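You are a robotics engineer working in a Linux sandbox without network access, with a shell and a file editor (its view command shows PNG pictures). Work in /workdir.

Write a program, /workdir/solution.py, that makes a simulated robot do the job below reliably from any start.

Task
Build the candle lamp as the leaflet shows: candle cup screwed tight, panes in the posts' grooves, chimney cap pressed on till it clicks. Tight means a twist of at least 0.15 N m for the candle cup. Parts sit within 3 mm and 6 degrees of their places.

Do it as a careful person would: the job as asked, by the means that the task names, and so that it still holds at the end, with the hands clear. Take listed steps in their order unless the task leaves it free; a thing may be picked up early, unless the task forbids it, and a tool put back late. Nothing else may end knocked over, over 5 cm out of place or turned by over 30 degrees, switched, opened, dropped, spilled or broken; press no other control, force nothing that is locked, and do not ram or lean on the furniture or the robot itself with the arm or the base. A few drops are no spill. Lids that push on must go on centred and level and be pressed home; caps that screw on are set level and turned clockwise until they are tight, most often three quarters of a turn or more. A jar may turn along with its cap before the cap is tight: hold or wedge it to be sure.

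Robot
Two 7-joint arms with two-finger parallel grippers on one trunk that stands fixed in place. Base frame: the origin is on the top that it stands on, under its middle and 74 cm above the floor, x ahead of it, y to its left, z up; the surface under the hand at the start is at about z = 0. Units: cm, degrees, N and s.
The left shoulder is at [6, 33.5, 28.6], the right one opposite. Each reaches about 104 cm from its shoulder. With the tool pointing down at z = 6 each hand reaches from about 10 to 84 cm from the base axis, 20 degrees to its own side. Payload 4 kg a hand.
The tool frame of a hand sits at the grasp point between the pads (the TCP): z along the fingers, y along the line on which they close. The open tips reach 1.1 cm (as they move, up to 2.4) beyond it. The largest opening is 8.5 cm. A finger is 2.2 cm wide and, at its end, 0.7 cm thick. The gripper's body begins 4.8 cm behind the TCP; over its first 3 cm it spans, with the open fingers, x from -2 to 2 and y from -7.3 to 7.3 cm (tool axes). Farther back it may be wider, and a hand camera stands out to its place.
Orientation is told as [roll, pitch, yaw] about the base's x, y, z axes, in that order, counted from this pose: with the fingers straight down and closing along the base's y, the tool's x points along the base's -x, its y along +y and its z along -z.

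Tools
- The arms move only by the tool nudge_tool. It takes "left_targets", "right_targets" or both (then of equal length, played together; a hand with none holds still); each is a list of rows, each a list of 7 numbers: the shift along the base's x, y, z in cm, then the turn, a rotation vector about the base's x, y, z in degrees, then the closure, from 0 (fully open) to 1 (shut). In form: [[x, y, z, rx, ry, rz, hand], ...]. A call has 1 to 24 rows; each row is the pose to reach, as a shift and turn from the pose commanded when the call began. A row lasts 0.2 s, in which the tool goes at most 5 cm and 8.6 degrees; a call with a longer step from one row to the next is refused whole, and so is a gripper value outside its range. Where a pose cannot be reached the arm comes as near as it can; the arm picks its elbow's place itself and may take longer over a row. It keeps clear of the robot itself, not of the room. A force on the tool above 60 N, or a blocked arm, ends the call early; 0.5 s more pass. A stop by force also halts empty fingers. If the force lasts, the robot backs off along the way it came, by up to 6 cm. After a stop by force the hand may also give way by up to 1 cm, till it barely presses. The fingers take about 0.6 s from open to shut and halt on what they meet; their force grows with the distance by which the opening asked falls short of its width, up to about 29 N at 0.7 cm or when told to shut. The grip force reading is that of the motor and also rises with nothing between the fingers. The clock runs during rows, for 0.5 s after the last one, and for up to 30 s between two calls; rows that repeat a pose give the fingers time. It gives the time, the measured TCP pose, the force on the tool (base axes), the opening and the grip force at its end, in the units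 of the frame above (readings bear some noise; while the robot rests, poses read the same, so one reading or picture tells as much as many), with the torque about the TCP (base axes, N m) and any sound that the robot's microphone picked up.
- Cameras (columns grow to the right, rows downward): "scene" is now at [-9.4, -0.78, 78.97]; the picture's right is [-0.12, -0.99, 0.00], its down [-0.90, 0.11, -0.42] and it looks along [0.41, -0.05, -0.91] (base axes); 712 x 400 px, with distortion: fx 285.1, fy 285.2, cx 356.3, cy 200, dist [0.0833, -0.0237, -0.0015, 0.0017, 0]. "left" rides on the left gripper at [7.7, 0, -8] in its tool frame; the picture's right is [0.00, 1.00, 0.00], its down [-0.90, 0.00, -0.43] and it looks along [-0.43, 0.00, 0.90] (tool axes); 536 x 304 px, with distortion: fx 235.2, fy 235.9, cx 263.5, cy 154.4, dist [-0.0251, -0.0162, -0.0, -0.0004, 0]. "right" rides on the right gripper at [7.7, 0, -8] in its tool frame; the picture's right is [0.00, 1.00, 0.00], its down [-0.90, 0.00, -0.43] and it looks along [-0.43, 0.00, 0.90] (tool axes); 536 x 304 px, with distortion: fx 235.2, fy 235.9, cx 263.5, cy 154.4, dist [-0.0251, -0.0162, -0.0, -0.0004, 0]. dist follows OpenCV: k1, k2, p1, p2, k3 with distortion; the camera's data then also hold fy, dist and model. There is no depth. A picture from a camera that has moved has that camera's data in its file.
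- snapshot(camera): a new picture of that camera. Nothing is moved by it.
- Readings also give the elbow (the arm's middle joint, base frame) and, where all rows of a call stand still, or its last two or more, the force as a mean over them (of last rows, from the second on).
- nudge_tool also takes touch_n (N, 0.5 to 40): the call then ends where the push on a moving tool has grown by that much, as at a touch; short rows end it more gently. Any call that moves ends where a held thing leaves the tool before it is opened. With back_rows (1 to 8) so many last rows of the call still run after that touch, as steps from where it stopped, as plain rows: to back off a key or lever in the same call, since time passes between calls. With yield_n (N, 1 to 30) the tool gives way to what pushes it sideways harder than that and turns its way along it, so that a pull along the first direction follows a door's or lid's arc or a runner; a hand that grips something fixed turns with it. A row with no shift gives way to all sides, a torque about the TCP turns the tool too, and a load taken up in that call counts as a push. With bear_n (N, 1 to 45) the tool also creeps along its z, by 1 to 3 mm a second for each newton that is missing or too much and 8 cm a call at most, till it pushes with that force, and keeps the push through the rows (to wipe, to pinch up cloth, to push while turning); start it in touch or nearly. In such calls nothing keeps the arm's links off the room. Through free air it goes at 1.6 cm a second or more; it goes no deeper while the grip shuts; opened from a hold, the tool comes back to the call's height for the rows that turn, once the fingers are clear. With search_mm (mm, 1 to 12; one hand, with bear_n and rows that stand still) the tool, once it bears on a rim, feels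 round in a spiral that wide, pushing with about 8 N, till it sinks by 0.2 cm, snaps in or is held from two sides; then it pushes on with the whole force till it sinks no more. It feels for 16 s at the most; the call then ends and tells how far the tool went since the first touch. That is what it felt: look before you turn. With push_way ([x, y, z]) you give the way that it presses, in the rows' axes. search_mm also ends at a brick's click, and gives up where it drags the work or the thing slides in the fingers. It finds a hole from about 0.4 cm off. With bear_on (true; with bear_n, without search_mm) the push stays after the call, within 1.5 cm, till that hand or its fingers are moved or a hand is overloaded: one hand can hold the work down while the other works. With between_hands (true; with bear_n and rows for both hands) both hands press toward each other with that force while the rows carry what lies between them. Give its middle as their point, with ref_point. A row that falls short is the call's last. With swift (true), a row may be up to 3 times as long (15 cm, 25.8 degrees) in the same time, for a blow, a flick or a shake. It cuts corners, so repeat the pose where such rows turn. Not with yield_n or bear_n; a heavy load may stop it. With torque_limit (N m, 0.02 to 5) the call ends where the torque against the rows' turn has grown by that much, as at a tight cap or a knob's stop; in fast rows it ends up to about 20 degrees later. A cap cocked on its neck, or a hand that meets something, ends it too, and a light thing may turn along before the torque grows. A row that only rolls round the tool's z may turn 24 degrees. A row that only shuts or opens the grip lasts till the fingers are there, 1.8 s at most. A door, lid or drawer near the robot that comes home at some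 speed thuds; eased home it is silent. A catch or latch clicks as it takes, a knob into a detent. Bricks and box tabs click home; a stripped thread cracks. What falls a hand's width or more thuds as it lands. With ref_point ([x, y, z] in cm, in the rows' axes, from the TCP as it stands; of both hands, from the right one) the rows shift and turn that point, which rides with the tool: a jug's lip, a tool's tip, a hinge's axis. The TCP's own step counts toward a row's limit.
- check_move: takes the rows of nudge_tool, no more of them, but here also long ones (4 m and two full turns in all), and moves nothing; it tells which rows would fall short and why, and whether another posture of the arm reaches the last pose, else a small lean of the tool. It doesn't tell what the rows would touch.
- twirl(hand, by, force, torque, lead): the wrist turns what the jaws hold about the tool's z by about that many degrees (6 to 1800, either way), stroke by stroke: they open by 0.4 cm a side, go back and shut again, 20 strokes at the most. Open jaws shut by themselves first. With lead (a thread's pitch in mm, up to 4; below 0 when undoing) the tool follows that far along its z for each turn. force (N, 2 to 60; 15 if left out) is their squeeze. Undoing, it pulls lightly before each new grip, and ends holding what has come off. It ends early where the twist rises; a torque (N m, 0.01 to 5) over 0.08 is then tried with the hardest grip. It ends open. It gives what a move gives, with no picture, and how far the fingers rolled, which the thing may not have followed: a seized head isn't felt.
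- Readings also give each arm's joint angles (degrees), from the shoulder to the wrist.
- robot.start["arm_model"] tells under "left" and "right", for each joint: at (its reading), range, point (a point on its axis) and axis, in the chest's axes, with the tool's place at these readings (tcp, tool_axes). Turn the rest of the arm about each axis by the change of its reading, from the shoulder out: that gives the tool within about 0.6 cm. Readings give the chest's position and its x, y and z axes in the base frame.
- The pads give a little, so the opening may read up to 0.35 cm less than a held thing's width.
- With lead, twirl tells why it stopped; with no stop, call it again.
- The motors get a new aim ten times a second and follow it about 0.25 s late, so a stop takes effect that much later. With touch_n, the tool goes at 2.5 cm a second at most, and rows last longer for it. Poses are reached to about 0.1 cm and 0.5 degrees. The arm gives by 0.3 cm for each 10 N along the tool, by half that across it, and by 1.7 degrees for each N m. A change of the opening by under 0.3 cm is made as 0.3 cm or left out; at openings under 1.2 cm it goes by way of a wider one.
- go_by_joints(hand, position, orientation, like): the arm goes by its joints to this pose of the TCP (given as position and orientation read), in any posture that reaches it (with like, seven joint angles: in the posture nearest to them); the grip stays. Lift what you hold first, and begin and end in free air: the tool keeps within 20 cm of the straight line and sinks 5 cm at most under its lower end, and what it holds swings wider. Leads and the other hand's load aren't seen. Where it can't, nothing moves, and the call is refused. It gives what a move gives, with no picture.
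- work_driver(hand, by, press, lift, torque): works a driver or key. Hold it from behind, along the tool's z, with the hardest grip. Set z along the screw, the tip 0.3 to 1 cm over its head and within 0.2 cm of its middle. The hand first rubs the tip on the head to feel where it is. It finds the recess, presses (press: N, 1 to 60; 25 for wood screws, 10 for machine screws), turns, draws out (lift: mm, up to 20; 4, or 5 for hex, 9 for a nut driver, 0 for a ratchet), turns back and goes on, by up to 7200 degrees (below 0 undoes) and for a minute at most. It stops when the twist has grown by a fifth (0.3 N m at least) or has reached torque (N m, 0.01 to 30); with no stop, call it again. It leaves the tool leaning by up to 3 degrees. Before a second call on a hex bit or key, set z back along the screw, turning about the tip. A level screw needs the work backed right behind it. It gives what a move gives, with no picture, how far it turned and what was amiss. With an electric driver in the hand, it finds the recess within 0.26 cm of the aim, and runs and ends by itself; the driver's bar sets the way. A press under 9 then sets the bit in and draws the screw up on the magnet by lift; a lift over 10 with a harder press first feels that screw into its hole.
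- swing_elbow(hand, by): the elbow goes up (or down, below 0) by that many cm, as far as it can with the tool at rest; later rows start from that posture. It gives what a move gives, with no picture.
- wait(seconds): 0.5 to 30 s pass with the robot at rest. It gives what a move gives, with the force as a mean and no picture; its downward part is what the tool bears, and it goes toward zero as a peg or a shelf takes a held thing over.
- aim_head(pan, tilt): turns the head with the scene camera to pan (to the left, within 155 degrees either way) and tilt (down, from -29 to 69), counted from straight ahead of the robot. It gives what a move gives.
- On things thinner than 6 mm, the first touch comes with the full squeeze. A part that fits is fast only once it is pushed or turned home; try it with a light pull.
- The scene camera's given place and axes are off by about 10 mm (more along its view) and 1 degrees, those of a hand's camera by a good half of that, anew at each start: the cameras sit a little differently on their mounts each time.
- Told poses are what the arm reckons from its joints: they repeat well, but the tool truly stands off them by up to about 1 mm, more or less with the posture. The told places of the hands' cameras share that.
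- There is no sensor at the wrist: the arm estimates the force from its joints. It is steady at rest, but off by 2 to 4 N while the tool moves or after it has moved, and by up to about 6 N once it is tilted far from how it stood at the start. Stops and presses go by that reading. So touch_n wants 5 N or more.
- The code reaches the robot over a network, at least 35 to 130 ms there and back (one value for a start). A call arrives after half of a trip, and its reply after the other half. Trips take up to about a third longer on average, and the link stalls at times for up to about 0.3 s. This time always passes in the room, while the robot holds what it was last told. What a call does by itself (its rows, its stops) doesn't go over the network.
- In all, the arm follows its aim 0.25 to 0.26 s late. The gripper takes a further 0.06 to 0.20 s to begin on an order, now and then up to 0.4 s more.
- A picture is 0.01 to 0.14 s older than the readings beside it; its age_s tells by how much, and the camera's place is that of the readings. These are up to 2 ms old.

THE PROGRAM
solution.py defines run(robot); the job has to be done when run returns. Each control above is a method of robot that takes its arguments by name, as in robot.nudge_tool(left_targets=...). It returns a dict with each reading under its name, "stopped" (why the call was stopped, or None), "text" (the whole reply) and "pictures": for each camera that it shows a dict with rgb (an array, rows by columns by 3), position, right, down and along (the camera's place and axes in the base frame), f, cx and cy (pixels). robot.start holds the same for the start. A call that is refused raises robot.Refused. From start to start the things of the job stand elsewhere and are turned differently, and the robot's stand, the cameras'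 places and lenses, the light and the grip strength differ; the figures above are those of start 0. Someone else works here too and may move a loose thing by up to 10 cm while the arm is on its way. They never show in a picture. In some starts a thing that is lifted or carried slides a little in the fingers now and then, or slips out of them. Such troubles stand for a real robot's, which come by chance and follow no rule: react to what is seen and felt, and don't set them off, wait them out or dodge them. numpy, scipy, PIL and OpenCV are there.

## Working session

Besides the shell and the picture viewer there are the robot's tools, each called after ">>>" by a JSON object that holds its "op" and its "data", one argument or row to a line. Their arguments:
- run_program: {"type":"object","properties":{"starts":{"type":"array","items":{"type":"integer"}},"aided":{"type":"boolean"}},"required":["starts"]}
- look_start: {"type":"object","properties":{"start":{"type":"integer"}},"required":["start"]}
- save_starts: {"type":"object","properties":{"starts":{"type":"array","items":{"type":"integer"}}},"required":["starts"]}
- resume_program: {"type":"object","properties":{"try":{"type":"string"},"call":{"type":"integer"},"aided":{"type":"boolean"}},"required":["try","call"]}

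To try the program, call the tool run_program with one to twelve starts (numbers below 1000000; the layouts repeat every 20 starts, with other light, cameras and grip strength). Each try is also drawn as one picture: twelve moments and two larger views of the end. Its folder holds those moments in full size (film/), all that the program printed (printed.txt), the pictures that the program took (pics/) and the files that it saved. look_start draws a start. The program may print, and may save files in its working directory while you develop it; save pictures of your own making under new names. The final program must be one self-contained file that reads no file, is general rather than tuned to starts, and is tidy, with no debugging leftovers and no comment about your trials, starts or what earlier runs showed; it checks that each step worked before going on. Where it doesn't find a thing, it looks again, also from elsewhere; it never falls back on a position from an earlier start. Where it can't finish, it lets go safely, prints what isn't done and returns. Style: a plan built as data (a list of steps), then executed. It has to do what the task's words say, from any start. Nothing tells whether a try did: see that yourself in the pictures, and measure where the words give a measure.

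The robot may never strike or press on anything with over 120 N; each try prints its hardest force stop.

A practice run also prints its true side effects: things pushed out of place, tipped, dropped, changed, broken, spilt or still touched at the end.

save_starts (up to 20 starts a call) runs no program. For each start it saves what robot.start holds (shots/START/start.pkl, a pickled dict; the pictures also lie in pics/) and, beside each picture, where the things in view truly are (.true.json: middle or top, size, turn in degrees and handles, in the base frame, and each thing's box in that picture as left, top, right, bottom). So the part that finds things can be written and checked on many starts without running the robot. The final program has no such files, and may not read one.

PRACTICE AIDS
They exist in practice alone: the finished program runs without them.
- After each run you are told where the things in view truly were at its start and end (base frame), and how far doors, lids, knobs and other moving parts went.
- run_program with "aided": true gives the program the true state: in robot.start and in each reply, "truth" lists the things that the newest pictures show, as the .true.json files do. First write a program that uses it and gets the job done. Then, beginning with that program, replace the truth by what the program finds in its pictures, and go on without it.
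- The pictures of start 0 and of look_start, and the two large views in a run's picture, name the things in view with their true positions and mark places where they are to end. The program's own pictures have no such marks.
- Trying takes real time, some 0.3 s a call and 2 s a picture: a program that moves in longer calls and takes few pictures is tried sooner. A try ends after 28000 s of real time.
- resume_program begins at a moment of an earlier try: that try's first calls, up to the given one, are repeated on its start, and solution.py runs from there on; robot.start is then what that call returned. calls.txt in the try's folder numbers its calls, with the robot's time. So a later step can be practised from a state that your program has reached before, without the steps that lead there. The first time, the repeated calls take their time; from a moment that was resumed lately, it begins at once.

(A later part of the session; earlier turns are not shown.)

```bash
cd /workdir && cat src/a_geom.py src/b1_shapes.py src/b2_view.py
```

```text
"""Builds the candle lamp: dish, cup, candle, posts, panes, top frame, roof and chimney cap.

Lengths are in cm and angles in degrees. A pose is a 4 x 4 matrix in the robot's base frame.
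"""
from contextlib import suppress
from dataclasses import dataclass, replace
from functools import cached_property
from itertools import islice

import cv2
import numpy as np
from scipy.optimize import least_squares, linear_sum_assignment
from scipy.spatial.transform import Rotation


class Trouble(Exception):
    """A step did not go as planned."""


class Slipped(Trouble):
    """The held part has left the fingers."""


# ---------------------------------------------------------------- poses

def pose(x=0.0, y=0.0, z=0.0, yaw=0.0, pitch=0.0, roll=0.0):
    """The pose, or array of poses, with this place and these turns about z, y and x."""
    x, y, z, yaw, pitch, roll = np.broadcast_arrays(x, y, z, yaw, pitch, roll)
    angles = np.stack([yaw, pitch, roll], -1).reshape(-1, 3)
    out = np.zeros(x.shape + (4, 4))
    out[..., :3, :3] = Rotation.from_euler('ZYX', angles, degrees=True).as_matrix().reshape(x.shape + (3, 3))
    out[..., :, 3] = np.stack([x, y, z, np.ones(x.shape)], -1)
    return out


def unpose(T):
    """x, y, z, yaw, pitch and roll of a pose."""
    return np.r_[T[:3, 3], Rotation.from_matrix(T[:3, :3]).as_euler('ZYX', degrees=True)]


def shifted(T, dx=0.0, dy=0.0, dz=0.0):
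    return pose(dx, dy, dz) @ T


def carry(T, points):
    """Points given in the frame T (or in each of several), in the frame that T is given in."""
    return points @ np.swapaxes(T[..., :3, :3], -1, -2) + T[..., None, :3, 3]


def wrap(angle, period=360.0):
    return (angle + period / 2) % period - period / 2


def norm(v):
    return np.linalg.norm(v, axis=-1)


def unit(v):
    return v / np.maximum(norm(v), 1e-9)[..., None]


def turn_between(A, B):
    return Rotation.from_matrix(B[:3, :3] @ A[:3, :3].T).as_rotvec(degrees=True)


def tilt_of(T):
    return np.degrees(np.arccos(np.clip(T[2, 2], -1, 1)))


inv = np.linalg.inv
DOWN = np.diag([-1.0, 1.0, -1.0, 1.0])      # the tool's axes with the fingers straight down



# ---------------------------------------------------------------- the parts' shapes

UP = np.array([0.0, 0.0, 1.0])


def ring(width, depth, z, corner=0.0, at=(0.0, 0.0)):
    """The outline of a rectangle with round corners, anticlockwise."""
    count = 1 if corner == 0 else 8 if 2 * corner > width - 1e-6 else 3
    angle = (np.arange(4 * count) + 0.5) * np.pi / 2 / count
    way = np.c_[np.cos(angle), np.sin(angle)]
    xy = np.sign(way) * [width / 2 - corner, depth / 2 - corner] + way * corner / np.cos(np.pi / 4 / count)
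    return np.c_[xy + at, np.full(len(xy), z)]


def circle(diameter, z):
    return ring(diameter, diameter, z, diameter / 2)


class Shape:
    """Convex solids, which hide things, and points on their edges, which are looked for in pictures."""

    def __init__(self, spacing=0.4):
        self.spacing, self.solids, self.corners = spacing, [], []
        self.edges = np.zeros((0, 14))      # point, direction, two face normals, outline only, bright side

    def edge(self, a, b, face, other_face, outline=False, bright=0):
        count = max(1, round(norm(b - a) / self.spacing))
        points = a + (b - a) * (np.arange(count)[:, None] + 0.5) / count
        rest = np.r_[unit(b - a), face, other_face, outline, bright]
        self.edges = np.vstack([self.edges, np.c_[points, np.tile(rest, (count, 1))]])
        return self

    def solid(self, low, high, edges='low high side', bright=0, hollow=False):
        """The solid between two outlines; bright is 1 if its top is brighter than what is next to it."""
        sides = unit(np.cross(np.roll(low, -1, 0) - low, high - low))
        normals = np.vstack([sides, UP, -UP])
        if not hollow:
            self.solids.append(np.c_[normals, (normals * np.vstack([low, high[0], low[0]])).sum(1)])
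        self.corners.append(np.vstack([low, high]))
        for i, side in enumerate(sides):
            after = (i + 1) % len(low)
            if 'low' in edges:
                self.edge(low[i], low[after], side, -UP)
            if 'high' in edges:
                self.edge(high[i], high[after], side, UP, bright=bright)
            if 'side' in edges:
                self.edge(low[i], high[i], side, sides[i - 1], outline=len(low) > 4)
        return self

    def block(self, width, depth, low, high, corner=0.0, at=(0.0, 0.0), **options):
        return self.solid(ring(width, depth, low, corner, at), ring(width, depth, high, corner, at), **options)

    def cylinder(self, diameter, low, high, **options):
        return self.solid(circle(diameter, low), circle(diameter, high), **options)

    @cached_property
    def balls(self):
        """Small balls (x, y, z, radius) spread over the edges."""
        points = np.vstack([self.edges[::5, :3]] + [corners[::1 + len(corners) // 16] for corners in self.corners])
        return np.c_[points, np.full(len(points), 0.1)]

    def hole(self, outline, bright=-1):
        for a, b in zip(outline, np.roll(outline, -1, 0)):
            self.edge(a, b, UP, UP, bright=bright)
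        return self


CORNERS = 4.1 * np.array([(-1, -1), (1, -1), (1, 1), (-1, 1)])      # a post at the n-th is turned by n quarters
RACKED = {'post rack': ('post', pose([-7.5, -2.5, 2.5, 7.5], [-2, 2, -2, 2], 1.3)),
          'pane rack': ('pane', pose([-7.5, -2.5, 2.5, 7.5], 0, 1.2, 90))}


def make_shapes():
    foot = Shape().block(11.4, 11.4, 0, 2.0, 0.5, edges='high', bright=1).cylinder(0.6, 2.0, 3.3, edges='')
    frame = Shape().block(11.4, 11.4, 0, 1.2, 0.5, edges='high', bright=1).hole(ring(5.2, 5.2, 1.2))
    for corner in CORNERS:
        foot.hole(ring(1, 1, 2.0, at=corner))
        frame.hole(ring(1.12, 1.12, 1.2, at=corner))
    post = Shape().block(1.8, 1.8, 1.1, 12.6, bright=1)
    post.block(0.9, 0.9, 0, 1.1, edges='low side').block(0.9, 0.9, 12.6, 13.7, edges='high side', bright=1)
    for out in np.eye(3)[:2]:
        for side in (-1, 1):
            lip = 0.9 * out + 0.21 * side * np.cross(UP, out)
            post.edge(lip + 1.1 * UP, lip + 12.6 * UP, out, out, bright=-side)
    ends = Shape(0.8).block(1.8, 1.8, 1.1, 12.6, edges='side')      # a post with the weight on its ends' edges
    ends.spacing = 0.15
    ends.block(1.8, 1.8, 1.1, 12.6, edges='low high').block(0.9, 0.9, 12.6, 13.7, edges='high side')
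    roof = Shape().block(12.4, 12.4, 0.8, 1.12, edges='high').cylinder(2.98, 3.7, 6.6, edges='high side')
    roof.solid(ring(12.4, 12.4, 1.12), ring(3.4, 3.4, 3.7), edges='side high')
    cap = Shape().cylinder(3.4, 0, 1.2, edges='low side').cylinder(4.38, 1.2, 1.3, edges='high')
    cap.solid(circle(4.38, 1.3), circle(0.6, 2.15), edges='side')
    dish = Shape().solid(circle(4.35, 0), circle(4.5, 0.9), edges='low high', hollow=True)
    dish.cylinder(4.3, 0, 0.2, edges='').hole(circle(4.14, 0.9), 0).hole(circle(0.72, 0.2)[::2], 0)
    cup = Shape().cylinder(1.6, 0, 1.6, edges='low side').cylinder(2.7, 1.6, 3.0).hole(circle(2.07, 3.0))
    pads = Shape(0.1).hole(carry(pose(1.1, 0, 0.3, pitch=90), ring(3.36, 1.15, 0)), bright=0)
    return {'pads': pads, 'foot': foot, 'frame': frame, 'post': post, 'post ends': ends, 'roof': roof, 'cap': cap,
            'dish': dish, 'cup': cup, 'candle': Shape().cylinder(2.0, 0, 4.52), 'pane': Shape().block(7.1, 0.3, 0, 11.3),
            'post rack': Shape(0.6).block(19, 7.5, 0, 2.4, 0.5, edges='low high'),
            'pane rack': Shape(0.6).block(20, 9, 0, 2.8, 0.5, edges='low high')}


SHAPES = make_shapes()


class Part:
    """A thing with a pose: in the base frame, or in that of the part or arm that carries it."""

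    def __init__(self, kind, local, parent=None, shape=None):
        self.kind, self.shape, self.local, self.parent = kind, SHAPES.get(kind, shape), local, parent
        self.dips = [[], [], [], []]        # of a post: how dark a line each of its faces has shown

    @property
    def at(self):
        return self.local if self.parent is None else self.parent.at @ self.local

    def hand_to(self, parent):
        self.local, self.parent = self.at if parent is None else inv(parent.at) @ self.at, parent

    def rides_on(self, other):
        return self is other or self.parent is other or isinstance(self.parent, Part) and self.parent.rides_on(other)


# ---------------------------------------------------------------- pictures and fitting shapes to them

def finger_shape(opening):
    """Boxes in the tool frame that cover the fingers as the hand's camera sees them."""
    y, tip, hand = opening / 2, tip_length(opening), Shape()
    for s in (-1, 1):
        hand.solid(ring(2.4, 1.5, tip - 3.9, at=(0, s * (y + 0.7))), ring(2.4, 0.9, tip + 0.1, at=(0, s * (y + 0.4))), '')
        hand.solid(ring(4.0, 8.0, -7.5, at=(0, s * 4.2)), ring(3.2, 3.0, tip - 3.6, at=(0, s * (y + 1.4))), '')
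    return hand


def tones_of(colours, table):
    """Brightness, redness and yellowness against the table's colour; shade is warmer than full light."""
    ratio = np.log((colours.clip(0) + 6) / (table + 6))
    mix = np.array([[1 / 3, 1, 0], [1 / 3, -1, 1], [1 / 3, 0, -1]]) + np.array([0, 0.06, 0.11]) / 3
    return (ratio @ mix).astype(np.float32)


class View:
    """A picture with its camera; mount is the part that stands for the error of the camera's told pose."""

    def __init__(self, picture, mount, hand=None):
        self.rgb, self.mount = picture['rgb'], mount
        self.hand = hand                        # the tool's pose and the opening, for a hand's camera
        self.lens = np.array([picture['f'], picture.get('fy', picture['f'])]), np.array([picture['cx'], picture['cy']])
        self.bend = np.array(picture.get('dist', np.zeros(5)), float)
        self.told = np.eye(4)
        axes = np.array([picture['right'], picture['down'], picture['along']], float).T
        self.told[:3, :3], self.told[:3, 3] = Rotation.from_matrix(axes).as_matrix(), picture['position']
        self.fingers = [] if hand is None else [Part('fingers', hand[0], shape=finger_shape(hand[1]))]

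    @property
    def at(self):
        return self.told @ self.mount.local

    def pixels(self, points, frame=np.eye(4)):
        """Where points given in that frame show; those behind or far beside the camera fall outside."""
        q = carry(inv(self.at) @ frame, points)
        xy = np.clip(q[..., :2] / np.maximum(q[..., 2:], 1e-3), -1.7, 1.7)
        x, y = xy[..., 0], xy[..., 1]
        k1, k2, p1, p2, k3 = self.bend
        r = np.minimum(x * x + y * y, 3.0)
        scale = 1 + r * (k1 + r * (k2 + r * k3))
        bent = np.stack([x * scale + 2 * p1 * x * y + p2 * (r + 2 * x * x),
                         y * scale + 2 * p2 * x * y + p1 * (r + 2 * y * y)], -1)
        return bent * self.lens[0] + self.lens[1]

    def inside(self, uv, margin=2):
        return ((uv > margin) & (uv < np.array(self.rgb.shape[1::-1]) - 1 - margin)).all(-1)

    def colours(self, uv, image=None):
        image = self.rgb.astype(np.float32) if image is None else image
        grid = uv.reshape(-1, uv.shape[-2], 2).astype(np.float32)
        out = cv2.remap(image, grid, None, cv2.INTER_CUBIC, borderMode=cv2.BORDER_REPLICATE)
        return out.reshape(uv.shape[:-1] + image.shape[2:])

    def sees(self, points, things):
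        """Which of the points are in the picture and not hidden by the fingers or the things."""
        seen = self.inside(self.pixels(points))
        for thing in things + self.fingers:
            index = np.flatnonzero(seen)
            back = inv(thing.at)
            start, eye = carry(back, points[index]), (back @ self.at)[:3, 3]
            for planes in thing.shape.solids if len(index) else ():
                depth = planes[:, 3] - 0.03 - start @ planes[:, :3].T
                rate = (eye - start) @ planes[:, :3].T
                share = depth / np.where(np.abs(rate) < 1e-9, 1e-9, rate)
                enter = np.where(rate < 0, share, 0).max(1)
                leave = np.where(rate >= 0, share, 1).min(1)
                seen[index[enter < leave]] = False
        return seen

    def covered_by(self, things):
        """The pixels in which these things or the fingers show."""
        mask = np.zeros(self.rgb.shape[:2], np.uint8)
        for thing in things + self.fingers:
            for corners in thing.shape.corners:
                if thing in self.fingers or carry(inv(self.at) @ thing.at, corners)[:, 2].min() > 1:
                    cv2.fillConvexPoly(mask, cv2.convexHull(np.rint(self.pixels(corners, thing.at)).astype(np.int32)), 1)
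        return mask > 0

    def from_above(self, image, z, hidden):
        """The image laid on the map at this height, and the cells that it shows."""
        uv = self.pixels(np.stack([MAP_X, MAP_Y, np.full(MAP_X.shape, z)], -1))
        return self.colours(uv, image), self.inside(uv) & (self.colours(uv, hidden.astype(np.float32)) < 0.1)

    @cached_property
    def tones(self):
        return tones_of(cv2.GaussianBlur(self.rgb.astype(np.float32), (0, 0), 0.7), self.mount.table)

    def visible_edges(self, part, things):
        edges, frame = part.shape.edges, part.at
        sight = unit((inv(frame) @ self.at)[:3, 3] - edges[:, :3])
        front, other = (edges[:, 6:9] * sight).sum(1) > 0, (edges[:, 9:12] * sight).sum(1) > 0
        keep = np.where(edges[:, 12] > 0, front != other, front | other)
        edges = edges[keep & (np.abs((edges[:, 3:6] * sight).sum(1)) < 0.985)]
        return edges[self.sees(carry(frame, edges[:, :3]), things)]

    def steps_near(self, edges, frame, reach):
        """For each edge point: its pixel, its normal, and the offsets and strengths of colour steps along that."""
        uv = self.pixels(edges[:, :3], frame)
        along = unit(self.pixels(edges[:, :3] + 0.01 * edges[:, 3:6], frame) - uv)
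        normal = np.c_[along[:, 1], -along[:, 0]]
        offsets = np.arange(-np.ceil(reach) - 2, np.ceil(reach) + 2.1, 0.5)
        line = uv[:, None] + offsets[:, None] * normal[:, None]
        strip = self.colours(np.stack([line + k * along[:, None] for k in (-1, 0, 1)])).mean(0)
        change = (strip[:, 3:] + strip[:, 2:-1] - strip[:, 1:-2] - strip[:, :-3]) / 2
        size = norm(change)
        left, middle, right = size[:, :-2], size[:, 1:-1], size[:, 2:]
        where = offsets[2:-3] + 0.25 + 0.25 * (left - right) / np.minimum(left - 2 * middle + right, -1e-6)
        contrast = middle / (norm(strip[:, 2:-3] + strip[:, 3:-2]) / 2 + 40)
        wrong_way = change[:, 1:-1].sum(-1) * edges[:, 13:] < 0
        strength = np.clip((contrast - 0.02) / 0.1, 0, 1) * (middle >= left) * (middle > right)
        strength = strength * np.where(wrong_way, 0.1, 1) * self.inside(line[:, 2:-3], 1)
        best = np.argsort(-strength * (1 + contrast), 1)[:, :3 + int(reach) // 2]
        return uv, normal, np.take_along_axis(where, best, 1), np.take_along_axis(strength, best, 1)


def agreement(moves, offsets, strengths, blur):
    """How well each colour step agrees with its edge point, once that has moved so far along its normal."""
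    return strengths * np.exp(-0.5 * ((offsets - moves[..., None]) / blur) ** 2)


def fit(views, things, free, search=True, parts=None):
    """Moves the free parts until their edges lie on those in the views, and gives the share that then does.

    free maps a part to how unsure its pose is: along its own x, y and z, and in yaw, pitch and roll.
    """
    parts = parts or [thing for thing in things if any(thing.rides_on(moved) for moved in free)]
    first = {part: part.local for part in free}
    axes = [(part, k, doubt[k]) for part, doubt in free.items() for k in range(6) if doubt[k]]
    random = np.random.default_rng(0)

    def put(x):
        change = {part: np.zeros(6) for part in free}
        for (part, k, doubt), value in zip(axes, x):
            change[part][k] = doubt * value
        for part in free:
            part.local = first[part] @ pose(*change[part])

    x, share = np.zeros(len(axes)), 0.0
    for spread in (1.0, 0.3, 0, 0) if search else (0, 0):
        groups = [(view, part, view.visible_edges(part, things)) for view in views for part in parts]
        groups += [(view, Part('pads', view.hand[0]), SHAPES['pads'].edges)
                   for view in views if view.mount in free and view.hand[1] < 0.05]
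        groups = [group for group in groups if len(group[2])]
        if not groups:
            return 0.0
        spots = []
        for nudge in np.vstack([0.01 * np.eye(len(x)), 0 * x]):
            put(x + nudge)
            spots.append(np.vstack([view.pixels(edges[:, :3], part.at) for view, part, edges in groups]))
        rates = (np.array(spots[:-1]) - spots[-1]) / 0.01
        reach = float(np.clip(2.2 * spread * np.percentile(np.sqrt((rates ** 2).sum((0, 2)) / 2), 80), 3, 24))
        found = [view.steps_near(edges, part.at, reach) for view, part, edges in groups]
        _, normals, offsets, strengths = (np.concatenate(column) for column in zip(*found))
        J = (rates * normals).sum(-1).T
        weight = min(1.0, 60 / len(J))
        tries = np.zeros((1, len(x)))
        if spread:
            tries = random.normal(size=(1200, len(x))) * spread * random.uniform(0.2, 1.3, (1200, 1))
            some = slice(None, None, 1 + len(J) // 250)
            merit = agreement(tries @ J[some].T, offsets[some], strengths[some], max(1.2, reach / 8)).max(-1).mean(-1)
            tries = np.vstack([tries[np.argsort(-merit)[:10]], 0 * x])
        for blur in (1.5, 1.2, 0.9, 0.7, 0.6, 0.6):
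            match = agreement(tries @ J.T, offsets, strengths, blur)
            match = weight * match / (match.sum(-1, keepdims=True) + 0.1) / 0.35 ** 2
            stiffness = np.einsum('tn,ni,nj->tij', match.sum(-1), J, J) + np.eye(len(x))
            tries = np.linalg.solve(stiffness, ((match * offsets).sum(-1) @ J - x)[..., None])[..., 0]
        shares = agreement(tries @ J.T, offsets, strengths, 0.7).max(-1).mean(-1)
        best = (shares - 0.004 * ((x + tries) ** 2).sum(1)).argmax()
        x, share = x + tries[best], shares[best]
        put(x)
    return float(share)


def fit_from(starts, view, things, part, doubt, lead=0.03, enough=1.0, parts=None):
    """Fits one part from each of these changes of its pose, and keeps the best outcome; the first has a lead."""
    first, best = part.local, (-1.0, None)
    for number, start in enumerate(starts):
        if best[0] < enough:
            part.local = first @ start
            share = fit([view], things, {part: doubt}, parts=parts) - lead * (number > 0)
            best = max(best, (share, part.local), key=lambda outcome: outcome[0])
    share, part.local = best
    return share
```

```bash
cd /workdir && cat src/c_arm.py src/d_space.py
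```

```text
# ---------------------------------------------------------------- the arms

SHOULDER = {'left': np.array([6.0, 33.5, 28.6]), 'right': np.array([6.0, -33.5, 28.6])}
UPPER_ARM, FOREARM, HAND = 42.08, 31.43, 30.95
FULL_OPENING = 8.5
CAMERA = np.array([[6.3, 0.0, -10.0]])       # the middle of a hand's camera and its bracket, in the tool frame


def posture(side, T, swivel=8.0):
    """Joint angles, elbow and wrist for tool poses, with the elbow up and swung a little outward."""
    mirror = np.array([1.0, -1.0 if side == 'left' else 1.0, 1.0])
    R = T[..., :3, :3] * mirror[:, None] * mirror
    reach = T[..., :3, 3] * mirror - HAND * R[..., 2] - SHOULDER['right']
    span = norm(reach)[..., None]
    q4 = np.degrees(np.arccos(np.clip((span[..., 0] ** 2 - UPPER_ARM ** 2 - FOREARM ** 2)
                                      / (2 * UPPER_ARM * FOREARM), -1, 1)))
    ahead = reach / span
    up = unit([0, 0, 1.0] - ahead[..., 2:] * ahead)
    along = np.minimum((span ** 2 + UPPER_ARM ** 2 - FOREARM ** 2) / (2 * span), UPPER_ARM)
    swing = np.cos(np.radians(swivel)) * up + np.sin(np.radians(swivel)) * np.cross(ahead, up)
    elbow = along * ahead + np.sqrt(UPPER_ARM ** 2 - along ** 2) * swing
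    q1 = np.degrees(np.arctan2(elbow[..., 1], elbow[..., 0]))
    q2 = np.degrees(np.arccos(np.clip(elbow[..., 2] / UPPER_ARM, -1, 1)))
    backward = np.abs(wrap(q1 - np.degrees(np.arctan2(reach[..., 1], reach[..., 0])))) > 100
    q1, q2 = np.where(backward, wrap(q1 + 180), q1), np.where(backward, -q2, q2)
    upper = pose(yaw=q1, pitch=q2)[..., :3, :3]
    fore = np.einsum('...ij,...i->...j', upper, reach - elbow)
    q3 = -np.degrees(np.arctan2(fore[..., 1], fore[..., 0]))
    W = np.swapaxes(upper @ pose(yaw=-q3, pitch=q4)[..., :3, :3], -1, -2) @ R * [-1, -1, 1]
    q5 = -np.degrees(np.arctan2(W[..., 1, 2], W[..., 0, 2]))
    q6 = np.degrees(np.arccos(np.clip(W[..., 2, 2], -1, 1)))
    q7 = -np.degrees(np.arctan2(W[..., 2, 1], -W[..., 2, 0]))
    return (np.stack([q1, q2, q3, q4, q5, q6, q7], -1),
            (elbow + SHOULDER['right']) * mirror, (reach + SHOULDER['right']) * mirror)


def links(T, elbow, wrist):
    """Points along the forearm and the hand."""
    share = np.linspace(0, 1, 5)[:, None]
    elbow, wrist, tcp = elbow[..., None, :], wrist[..., None, :], T[..., None, :3, 3]
    return np.concatenate([elbow + share * (wrist - elbow), wrist + share[1:] * (tcp - wrist)], -2)


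def slack_of(side, T):
    """How much the arm keeps of a comfortable distance from its joints' ends and the other arm's shoulder.

    1 is all of it, below 0 none.
    """
    q, elbow, wrist = posture(side, T)
    low, low_ease = np.array([[-165, -115, -165, 14, -125, 12, -166], [20, 15, 20, 16, 40, 20, 25]])
    high, high_ease = np.array([[165, 115, 165, 143.5, 125, 114, 166], [20, 15, 20, 5, 40, 10, 25]])
    apart = np.concatenate([links(T, elbow, wrist), carry(T, CAMERA)], -2) - SHOULDER[side] * [1, -1, 1]
    apart[..., 2] = np.minimum(apart[..., 2] + 6, 0)
    joints = np.minimum((q - low) / low_ease, (high - q) / high_ease).min(-1)
    return np.minimum(np.minimum(joints, (norm(apart).min(-1) - 13) / 3), 1.0)


def tip_length(opening):
    """How far the finger tips stand beyond the TCP."""
    return -3.27 + np.sqrt(5.712 ** 2 - (opening / 2 - 0.49) ** 2)


def between(A, B, step=4.8, turn=8.3, yaw_laps=0):
    """Poses from A (left out) to B in even steps; yaw_laps adds whole turns about the vertical."""
    a, b = unpose(A @ DOWN), unpose(B @ DOWN)
    change = np.r_[b[:3] - a[:3], wrap(b[3:] - a[3:]) + [360 * yaw_laps, 0, 0]]
    count = max(1, int(np.ceil(max(norm(change[:3]) / step, norm(change[3:]) / turn) - 1e-6)))
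    return list(pose(*(a + np.arange(1, count + 1)[:, None] / count * change).T) @ DOWN)


class Arm:
    """One arm: its readings, the pose last commanded, and what it holds."""

    def __init__(self, robot, side):
        self.robot, self.side = robot, side
        self.mount = Part('mount', np.eye(4))   # how its camera's true pose differs from the told one
        self.held = None                        # the part in the fingers
        self.failures = []                      # tool poses that it has not reached or that did not work
        self.sounds = []
        self.read(robot.start)
        self.aim = self.at.copy()
        self.opening = self.width

    def read(self, reply):
        roll, pitch, yaw = reply[self.side + '_orientation']
        self.at = pose(*reply[self.side + '_position'], yaw, pitch, roll) @ DOWN
        self.width = reply[self.side + '_grip_width']
        self.force = np.array(reply[self.side + '_contact_force'], float)
        self.twist = reply[self.side + '_wrist_torque'][2]
        self.joints = np.array(reply[self.side + '_joint angles'], float)
        self.elbow = np.array(reply[self.side + '_elbow'], float)
        if reply.get('heard'):
            self.sounds.append(str(reply['heard']))

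    def play(self, poses, **options):
        """Runs through the poses, one a row. Gives None, or 'touch', 'short' or 'stop' if it ended early."""
        poses = [T for A, B in zip([self.aim, *poses], poses) for T in between(A, B, 4.95, 8.5)]
        closure = float(np.clip(1 - self.opening / FULL_OPENING, 0, 1))
        while poses:
            rows, turned, last = [], 0.0, self.aim
            for T in poses[:24]:
                turned += norm(turn_between(last, T))
                if turned > 175:
                    break
                rows.append([*map(float, np.r_[T[:3, 3] - self.aim[:3, 3], turn_between(self.aim, T)]), closure])
                last = T
            reply = self.robot.nudge_tool(**{self.side + '_targets': rows}, **options)
            self.read(reply)
            if reply['stopped'] and "on the row's line" in reply['stopped']:
                way = last[:3, 3] - self.aim[:3, 3]
                got = (self.at[:3, 3] - self.aim[:3, 3]) @ way / max(way @ way, 1e-9)
                self.aim = shifted(self.aim, *(got * way))
                if norm((self.at - self.aim)[:3, 3]) > 0.25:        # the hand has given way
                    self.aim = self.at.copy()
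                return 'touch'
            if reply['stopped'] or any('out of reach' in key for key in reply):
                self.aim = self.at.copy()
                if self.held and 'left the tool' in (reply['stopped'] or ''):
                    raise Slipped('the %s slipped out' % self.held.kind)
                return 'stop' if reply['stopped'] else 'short'
            self.aim, poses = last, poses[len(rows):]
        return None

    def move(self, T, step=4.8, settle=0, **options):
        return self.play(between(self.aim, T, step) + [T] * settle, **options)

    def rise(self, dz, step=4.8, **options):
        return self.move(shifted(self.aim, dz=dz), step, **options)

    def grip(self, opening):
        self.opening = opening
        return self.play([self.aim])

    def true_up(self):
        """In free air: makes up for any gap between the pose commanded and the one that the arm rests in."""
        goal = self.aim
        for rested in (False, True):
            if norm((self.at - goal)[:3, 3]) > 0.2 or norm(turn_between(self.at, goal)) > 0.8:
                print('   true up', rested, (self.at - goal)[:3, 3], turn_between(self.at, goal)) #DEV
                self.aim = self.at.copy() if rested else goal
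                self.move(goal)

    def raise_elbow(self):
        """Turning the hand swings the elbow aside; this puts it back up."""
        sunk = posture(self.side, self.aim)[1][2] - self.elbow[2]
        if sunk > 2.5:
            self.read(self.robot.swing_elbow(hand=self.side, by=float(sunk)))

    def look(self):
        picture = self.robot.snapshot(camera=self.side)['pictures'][self.side]
        return View(picture, self.mount, (self.at, self.width))

    def jump(self, T):
        """Goes by the joints, which also gives the arm its usual posture."""
        x, y, z, yaw, pitch, roll = map(float, unpose(T @ DOWN))
        try:
            reply = self.robot.go_by_joints(hand=self.side, position=[x, y, z], orientation=[roll, pitch, yaw],
                                            like=[float(q) for q in posture(self.side, T)[0]])
        except self.robot.Refused:
            return False
        self.read(reply)
        arrived = not reply['stopped'] and norm(self.at[:3, 3] - T[:3, 3]) < 0.4
        self.aim = T.copy() if arrived else self.at.copy()
        return arrived


# ---------------------------------------------------------------- free space and travel

CELL = 0.5
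TALLEST = 26.5      # the height of the leaflets
MAP_X, MAP_Y = np.meshgrid(np.arange(-25, 75, CELL), np.arange(-100, 100, CELL), indexing='ij')


def body_heights():
    """The robot's own mast and arm columns as a height map."""
    heights = np.zeros(MAP_X.shape)
    heights[np.hypot(MAP_X - 1, MAP_Y) < 6.5] = 12
    heights[(MAP_X < 9) & (MAP_X > -12) & (np.abs(MAP_Y) < 3.5)] = 14
    pole = (MAP_X < 4) & (MAP_X > -12) & (np.abs(MAP_Y) < 2.5)
    heights[pole] = 14 + 5 * (4 - MAP_X[pole])
    for shoulder in SHOULDER.values():
        heights[np.hypot(MAP_X - shoulder[0], MAP_Y - shoulder[1]) < 5.2] = 36
    return heights


def heights_of(things):
    heights = np.zeros(MAP_X.shape)
    for thing in things:
        for corners in thing.shape.corners:
            points = carry(thing.at, corners)
            cells = np.rint((points[:, 1::-1] - [MAP_Y[0, 0], MAP_X[0, 0]]) / CELL * 16).astype(np.int32)
            outline = cv2.fillConvexPoly(np.zeros(MAP_X.shape, np.uint8), cv2.convexHull(cells), 1, shift=4)
            heights = np.maximum(heights, outline * points[:, 2].max())
    return heights


def hand_balls(opening):
    """Balls (x, y, z, radius) in the tool frame that cover fingers, gripper, camera and wrist."""
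    y, tip = opening / 2, tip_length(opening)
    pivot = np.array([0, 5.2 + 0.08 * opening, -6.6 - 0.2 * opening, 1.6])
    knuckle = np.array([0, y + 2.1, tip - 5.5, 1.4])
    half = [(x, y + 0.35, tip - 0.4, 0.4) for x in (-0.7, 0, 0.7)]
    half += [(x, y + 0.68, tip - back, 0.7) for x in (-0.45, 0.45) for back in (1.3, 2.4, 3.6)]
    half += [knuckle, (knuckle + pivot) / 2, pivot, (0, 1.6, -6.8, 2), (0, 2.2, -8.5, 2.1),
             (7.9, 1.2, -9.9, 1.9), (6.2, 2.5, -15.2, 2)]
    middle = [(-4.3, 0, -9.6, 1.9), (5.3, 0, -11.5, 1), (0, 0, -12, 4.2), (0, 0, -16, 4), (0, 0, -20, 4),
              (0, 0, -25, 4.6), (0, 0, -31, 5)]
    return np.vstack([half, np.array(half) * [1, -1, 1, 1], middle])


class Space:
    """Distances to what stands on the table, from a map of its heights."""

    def __init__(self, heights):
        heights = np.ceil(np.minimum(heights, 60) * 2) / 2
        heights = np.where(heights > 22, np.ceil(heights / 3) * 3, heights)
        self.levels = np.unique(heights[heights > 0])
        self.gaps = np.stack([cv2.distanceTransform((heights < level).astype(np.uint8), cv2.DIST_L2, 5)
                              for level in self.levels], -1) * CELL - CELL / 2

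    def clearance(self, T, balls, table=True):
        """The smallest gap between the balls, riding with each tool pose, and the table or anything on it."""
        points = carry(T, balls[:, :3])
        i = np.clip(np.rint((points[..., 0] - MAP_X[0, 0]) / CELL).astype(int), 0, MAP_X.shape[0] - 1)
        j = np.clip(np.rint((points[..., 1] - MAP_Y[0, 0]) / CELL).astype(int), 0, MAP_X.shape[1] - 1)
        beside, above = self.gaps[i, j], (points[..., 2:] - self.levels).astype(np.float32)
        gap = np.where(beside > 0, np.hypot(beside, np.maximum(above, 0)), np.maximum(above, -1)).min(-1)
        gap = np.where(table | (balls[:, 3] > 1), np.minimum(gap, points[..., 2]), gap)
        return (gap - balls[:, 3]).min(-1)


def routes(start, goal, height, side):
    """Ways from start to goal that rise to this height, cross over and come down.

    At the end of its reach the arm cannot rise far, so there some of the ways slant toward its shoulder.
    """
    inward = [SHOULDER[side][:2] - T[:2, 3] for T in (start, goal)]
    for slant in (0, 0.5) if max(map(norm, inward)) > 62 else (0,):
        up, over = (shifted(T, *(unit(way) * slant * rise * (norm(way) > 62)), rise) if rise > 0.5 else T
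                    for T, way in zip((start, goal), inward) for rise in [height - T[2, 3]])
        first = [] if up is start else between(start, up) + [up]
        last = [] if over is goal else [over] + between(over, goal)
        chord = (over - up)[:2, 3]
        across = unit(np.array([-chord[1], chord[0]]))
        for laps in (0, -1, 1):
            for bulge in (0, 7, -7, 15, -15) if norm(chord) > 4 else (0,):
                middle = np.array(between(up, over, 4.8 / (1 + 3.2 * abs(bulge) / max(norm(chord), 1)), yaw_laps=laps))
                share = np.arange(1, len(middle) + 1) / len(middle)
                middle[:, :2, 3] += bulge * np.sin(np.pi * share)[:, None] * across
                yield np.array(first + list(middle) + last), len(first), len(first) + len(middle)


def best_route(arm, goal, space, balls):
    """The shortest of the ways that keep clear of everything and within the joints' limits, and its fault."""
    best = (np.inf, None)
    ends = min(space.clearance(np.array([arm.aim, goal]), balls).min(), 2.0)
    lowest = min(arm.aim[2, 3], goal[2, 3])
    for height in np.arange(lowest, max(arm.aim[2, 3], goal[2, 3], 42) + 1, 3.0):
        for path, begin, end in routes(arm.aim, goal, height, arm.side):
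            if len(path) * 0.02 > best[0]:
                continue
            rolls = np.r_[arm.joints[6], posture(arm.side, path)[0][:, 6]]
            slack = slack_of(arm.side, path).min() - (np.abs(np.diff(rolls)).max() > 120) * 5
            gaps = space.clearance(path, balls)
            wanted = np.full(len(path), ends - 0.1)
            wanted[begin:end - 1] = 2.5
            fault = max(0.0, (wanted - gaps).max()) + 3 * max(0.0, -slack)
            cost = fault + len(path) * 0.02
            if cost < best[0]:
                best = (cost, path, gaps.min(), slack)
    return best[1:]


def make_room(other, arm, path, space):
    """Moves the other arm to its own side if this path comes near it."""
    busy = links(path[::2], *posture(arm.side, path[::2])[1:]).reshape(-1, 3)

    def distance(T):
        return norm(links(T, *posture(other.side, T)[1:])[..., None, :] - busy).min((-1, -2))

    if distance(other.aim) > 22:
        return
    outward = 1 if other.side == 'left' else -1
    bearing = outward * np.arange(10, 131, 15.0)
    x, y, _ = SHOULDER[other.side]
    spots = pose(x + 30 * np.cos(np.radians(bearing)), y + 30 * np.sin(np.radians(bearing)), 38, bearing + 180) @ DOWN
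    merit = np.minimum(distance(spots), 30) - 0.02 * np.abs(bearing)
    if merit.max() > distance(other.aim) + 2:
        travel(other, spots[merit.argmax()], space)


def travel(arm, goal, space, other=None):
    """Takes the tool, and what it holds, to the goal through free air."""
    balls = hand_balls(max(arm.opening, arm.width))
    if arm.held:
        load = arm.held.shape.balls
        balls = np.vstack([balls, np.c_[carry(inv(arm.at) @ arm.held.at, load[:, :3]), load[:, 3]]])
    path, _, slack = best_route(arm, goal, space, balls)
    if other is not None:
        make_room(other, arm, path, space)
    start, ended = arm.aim, 'short'
    if slack > -0.3:
        ended = arm.play([*path, goal])
    if ended is None:
        arm.raise_elbow()
        return arm.true_up()
    if ended == 'short':
        height = 27 - min(0.0, (carry(arm.aim, balls[:, :3])[:, 2] - arm.aim[2, 3]).min())
        arm.rise(max(0.0, height - arm.aim[2, 3]))
        for above in (height, height - 4, height - 8):
            if arm.at[2, 3] > height - 6 and arm.jump(shifted(goal, dz=max(0.0, above - goal[2, 3]))):
                if arm.move(goal, settle=1) is None:
                    return
    arm.failures += [start, goal]
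    raise Trouble('the %s arm does not get through' % arm.side)
```

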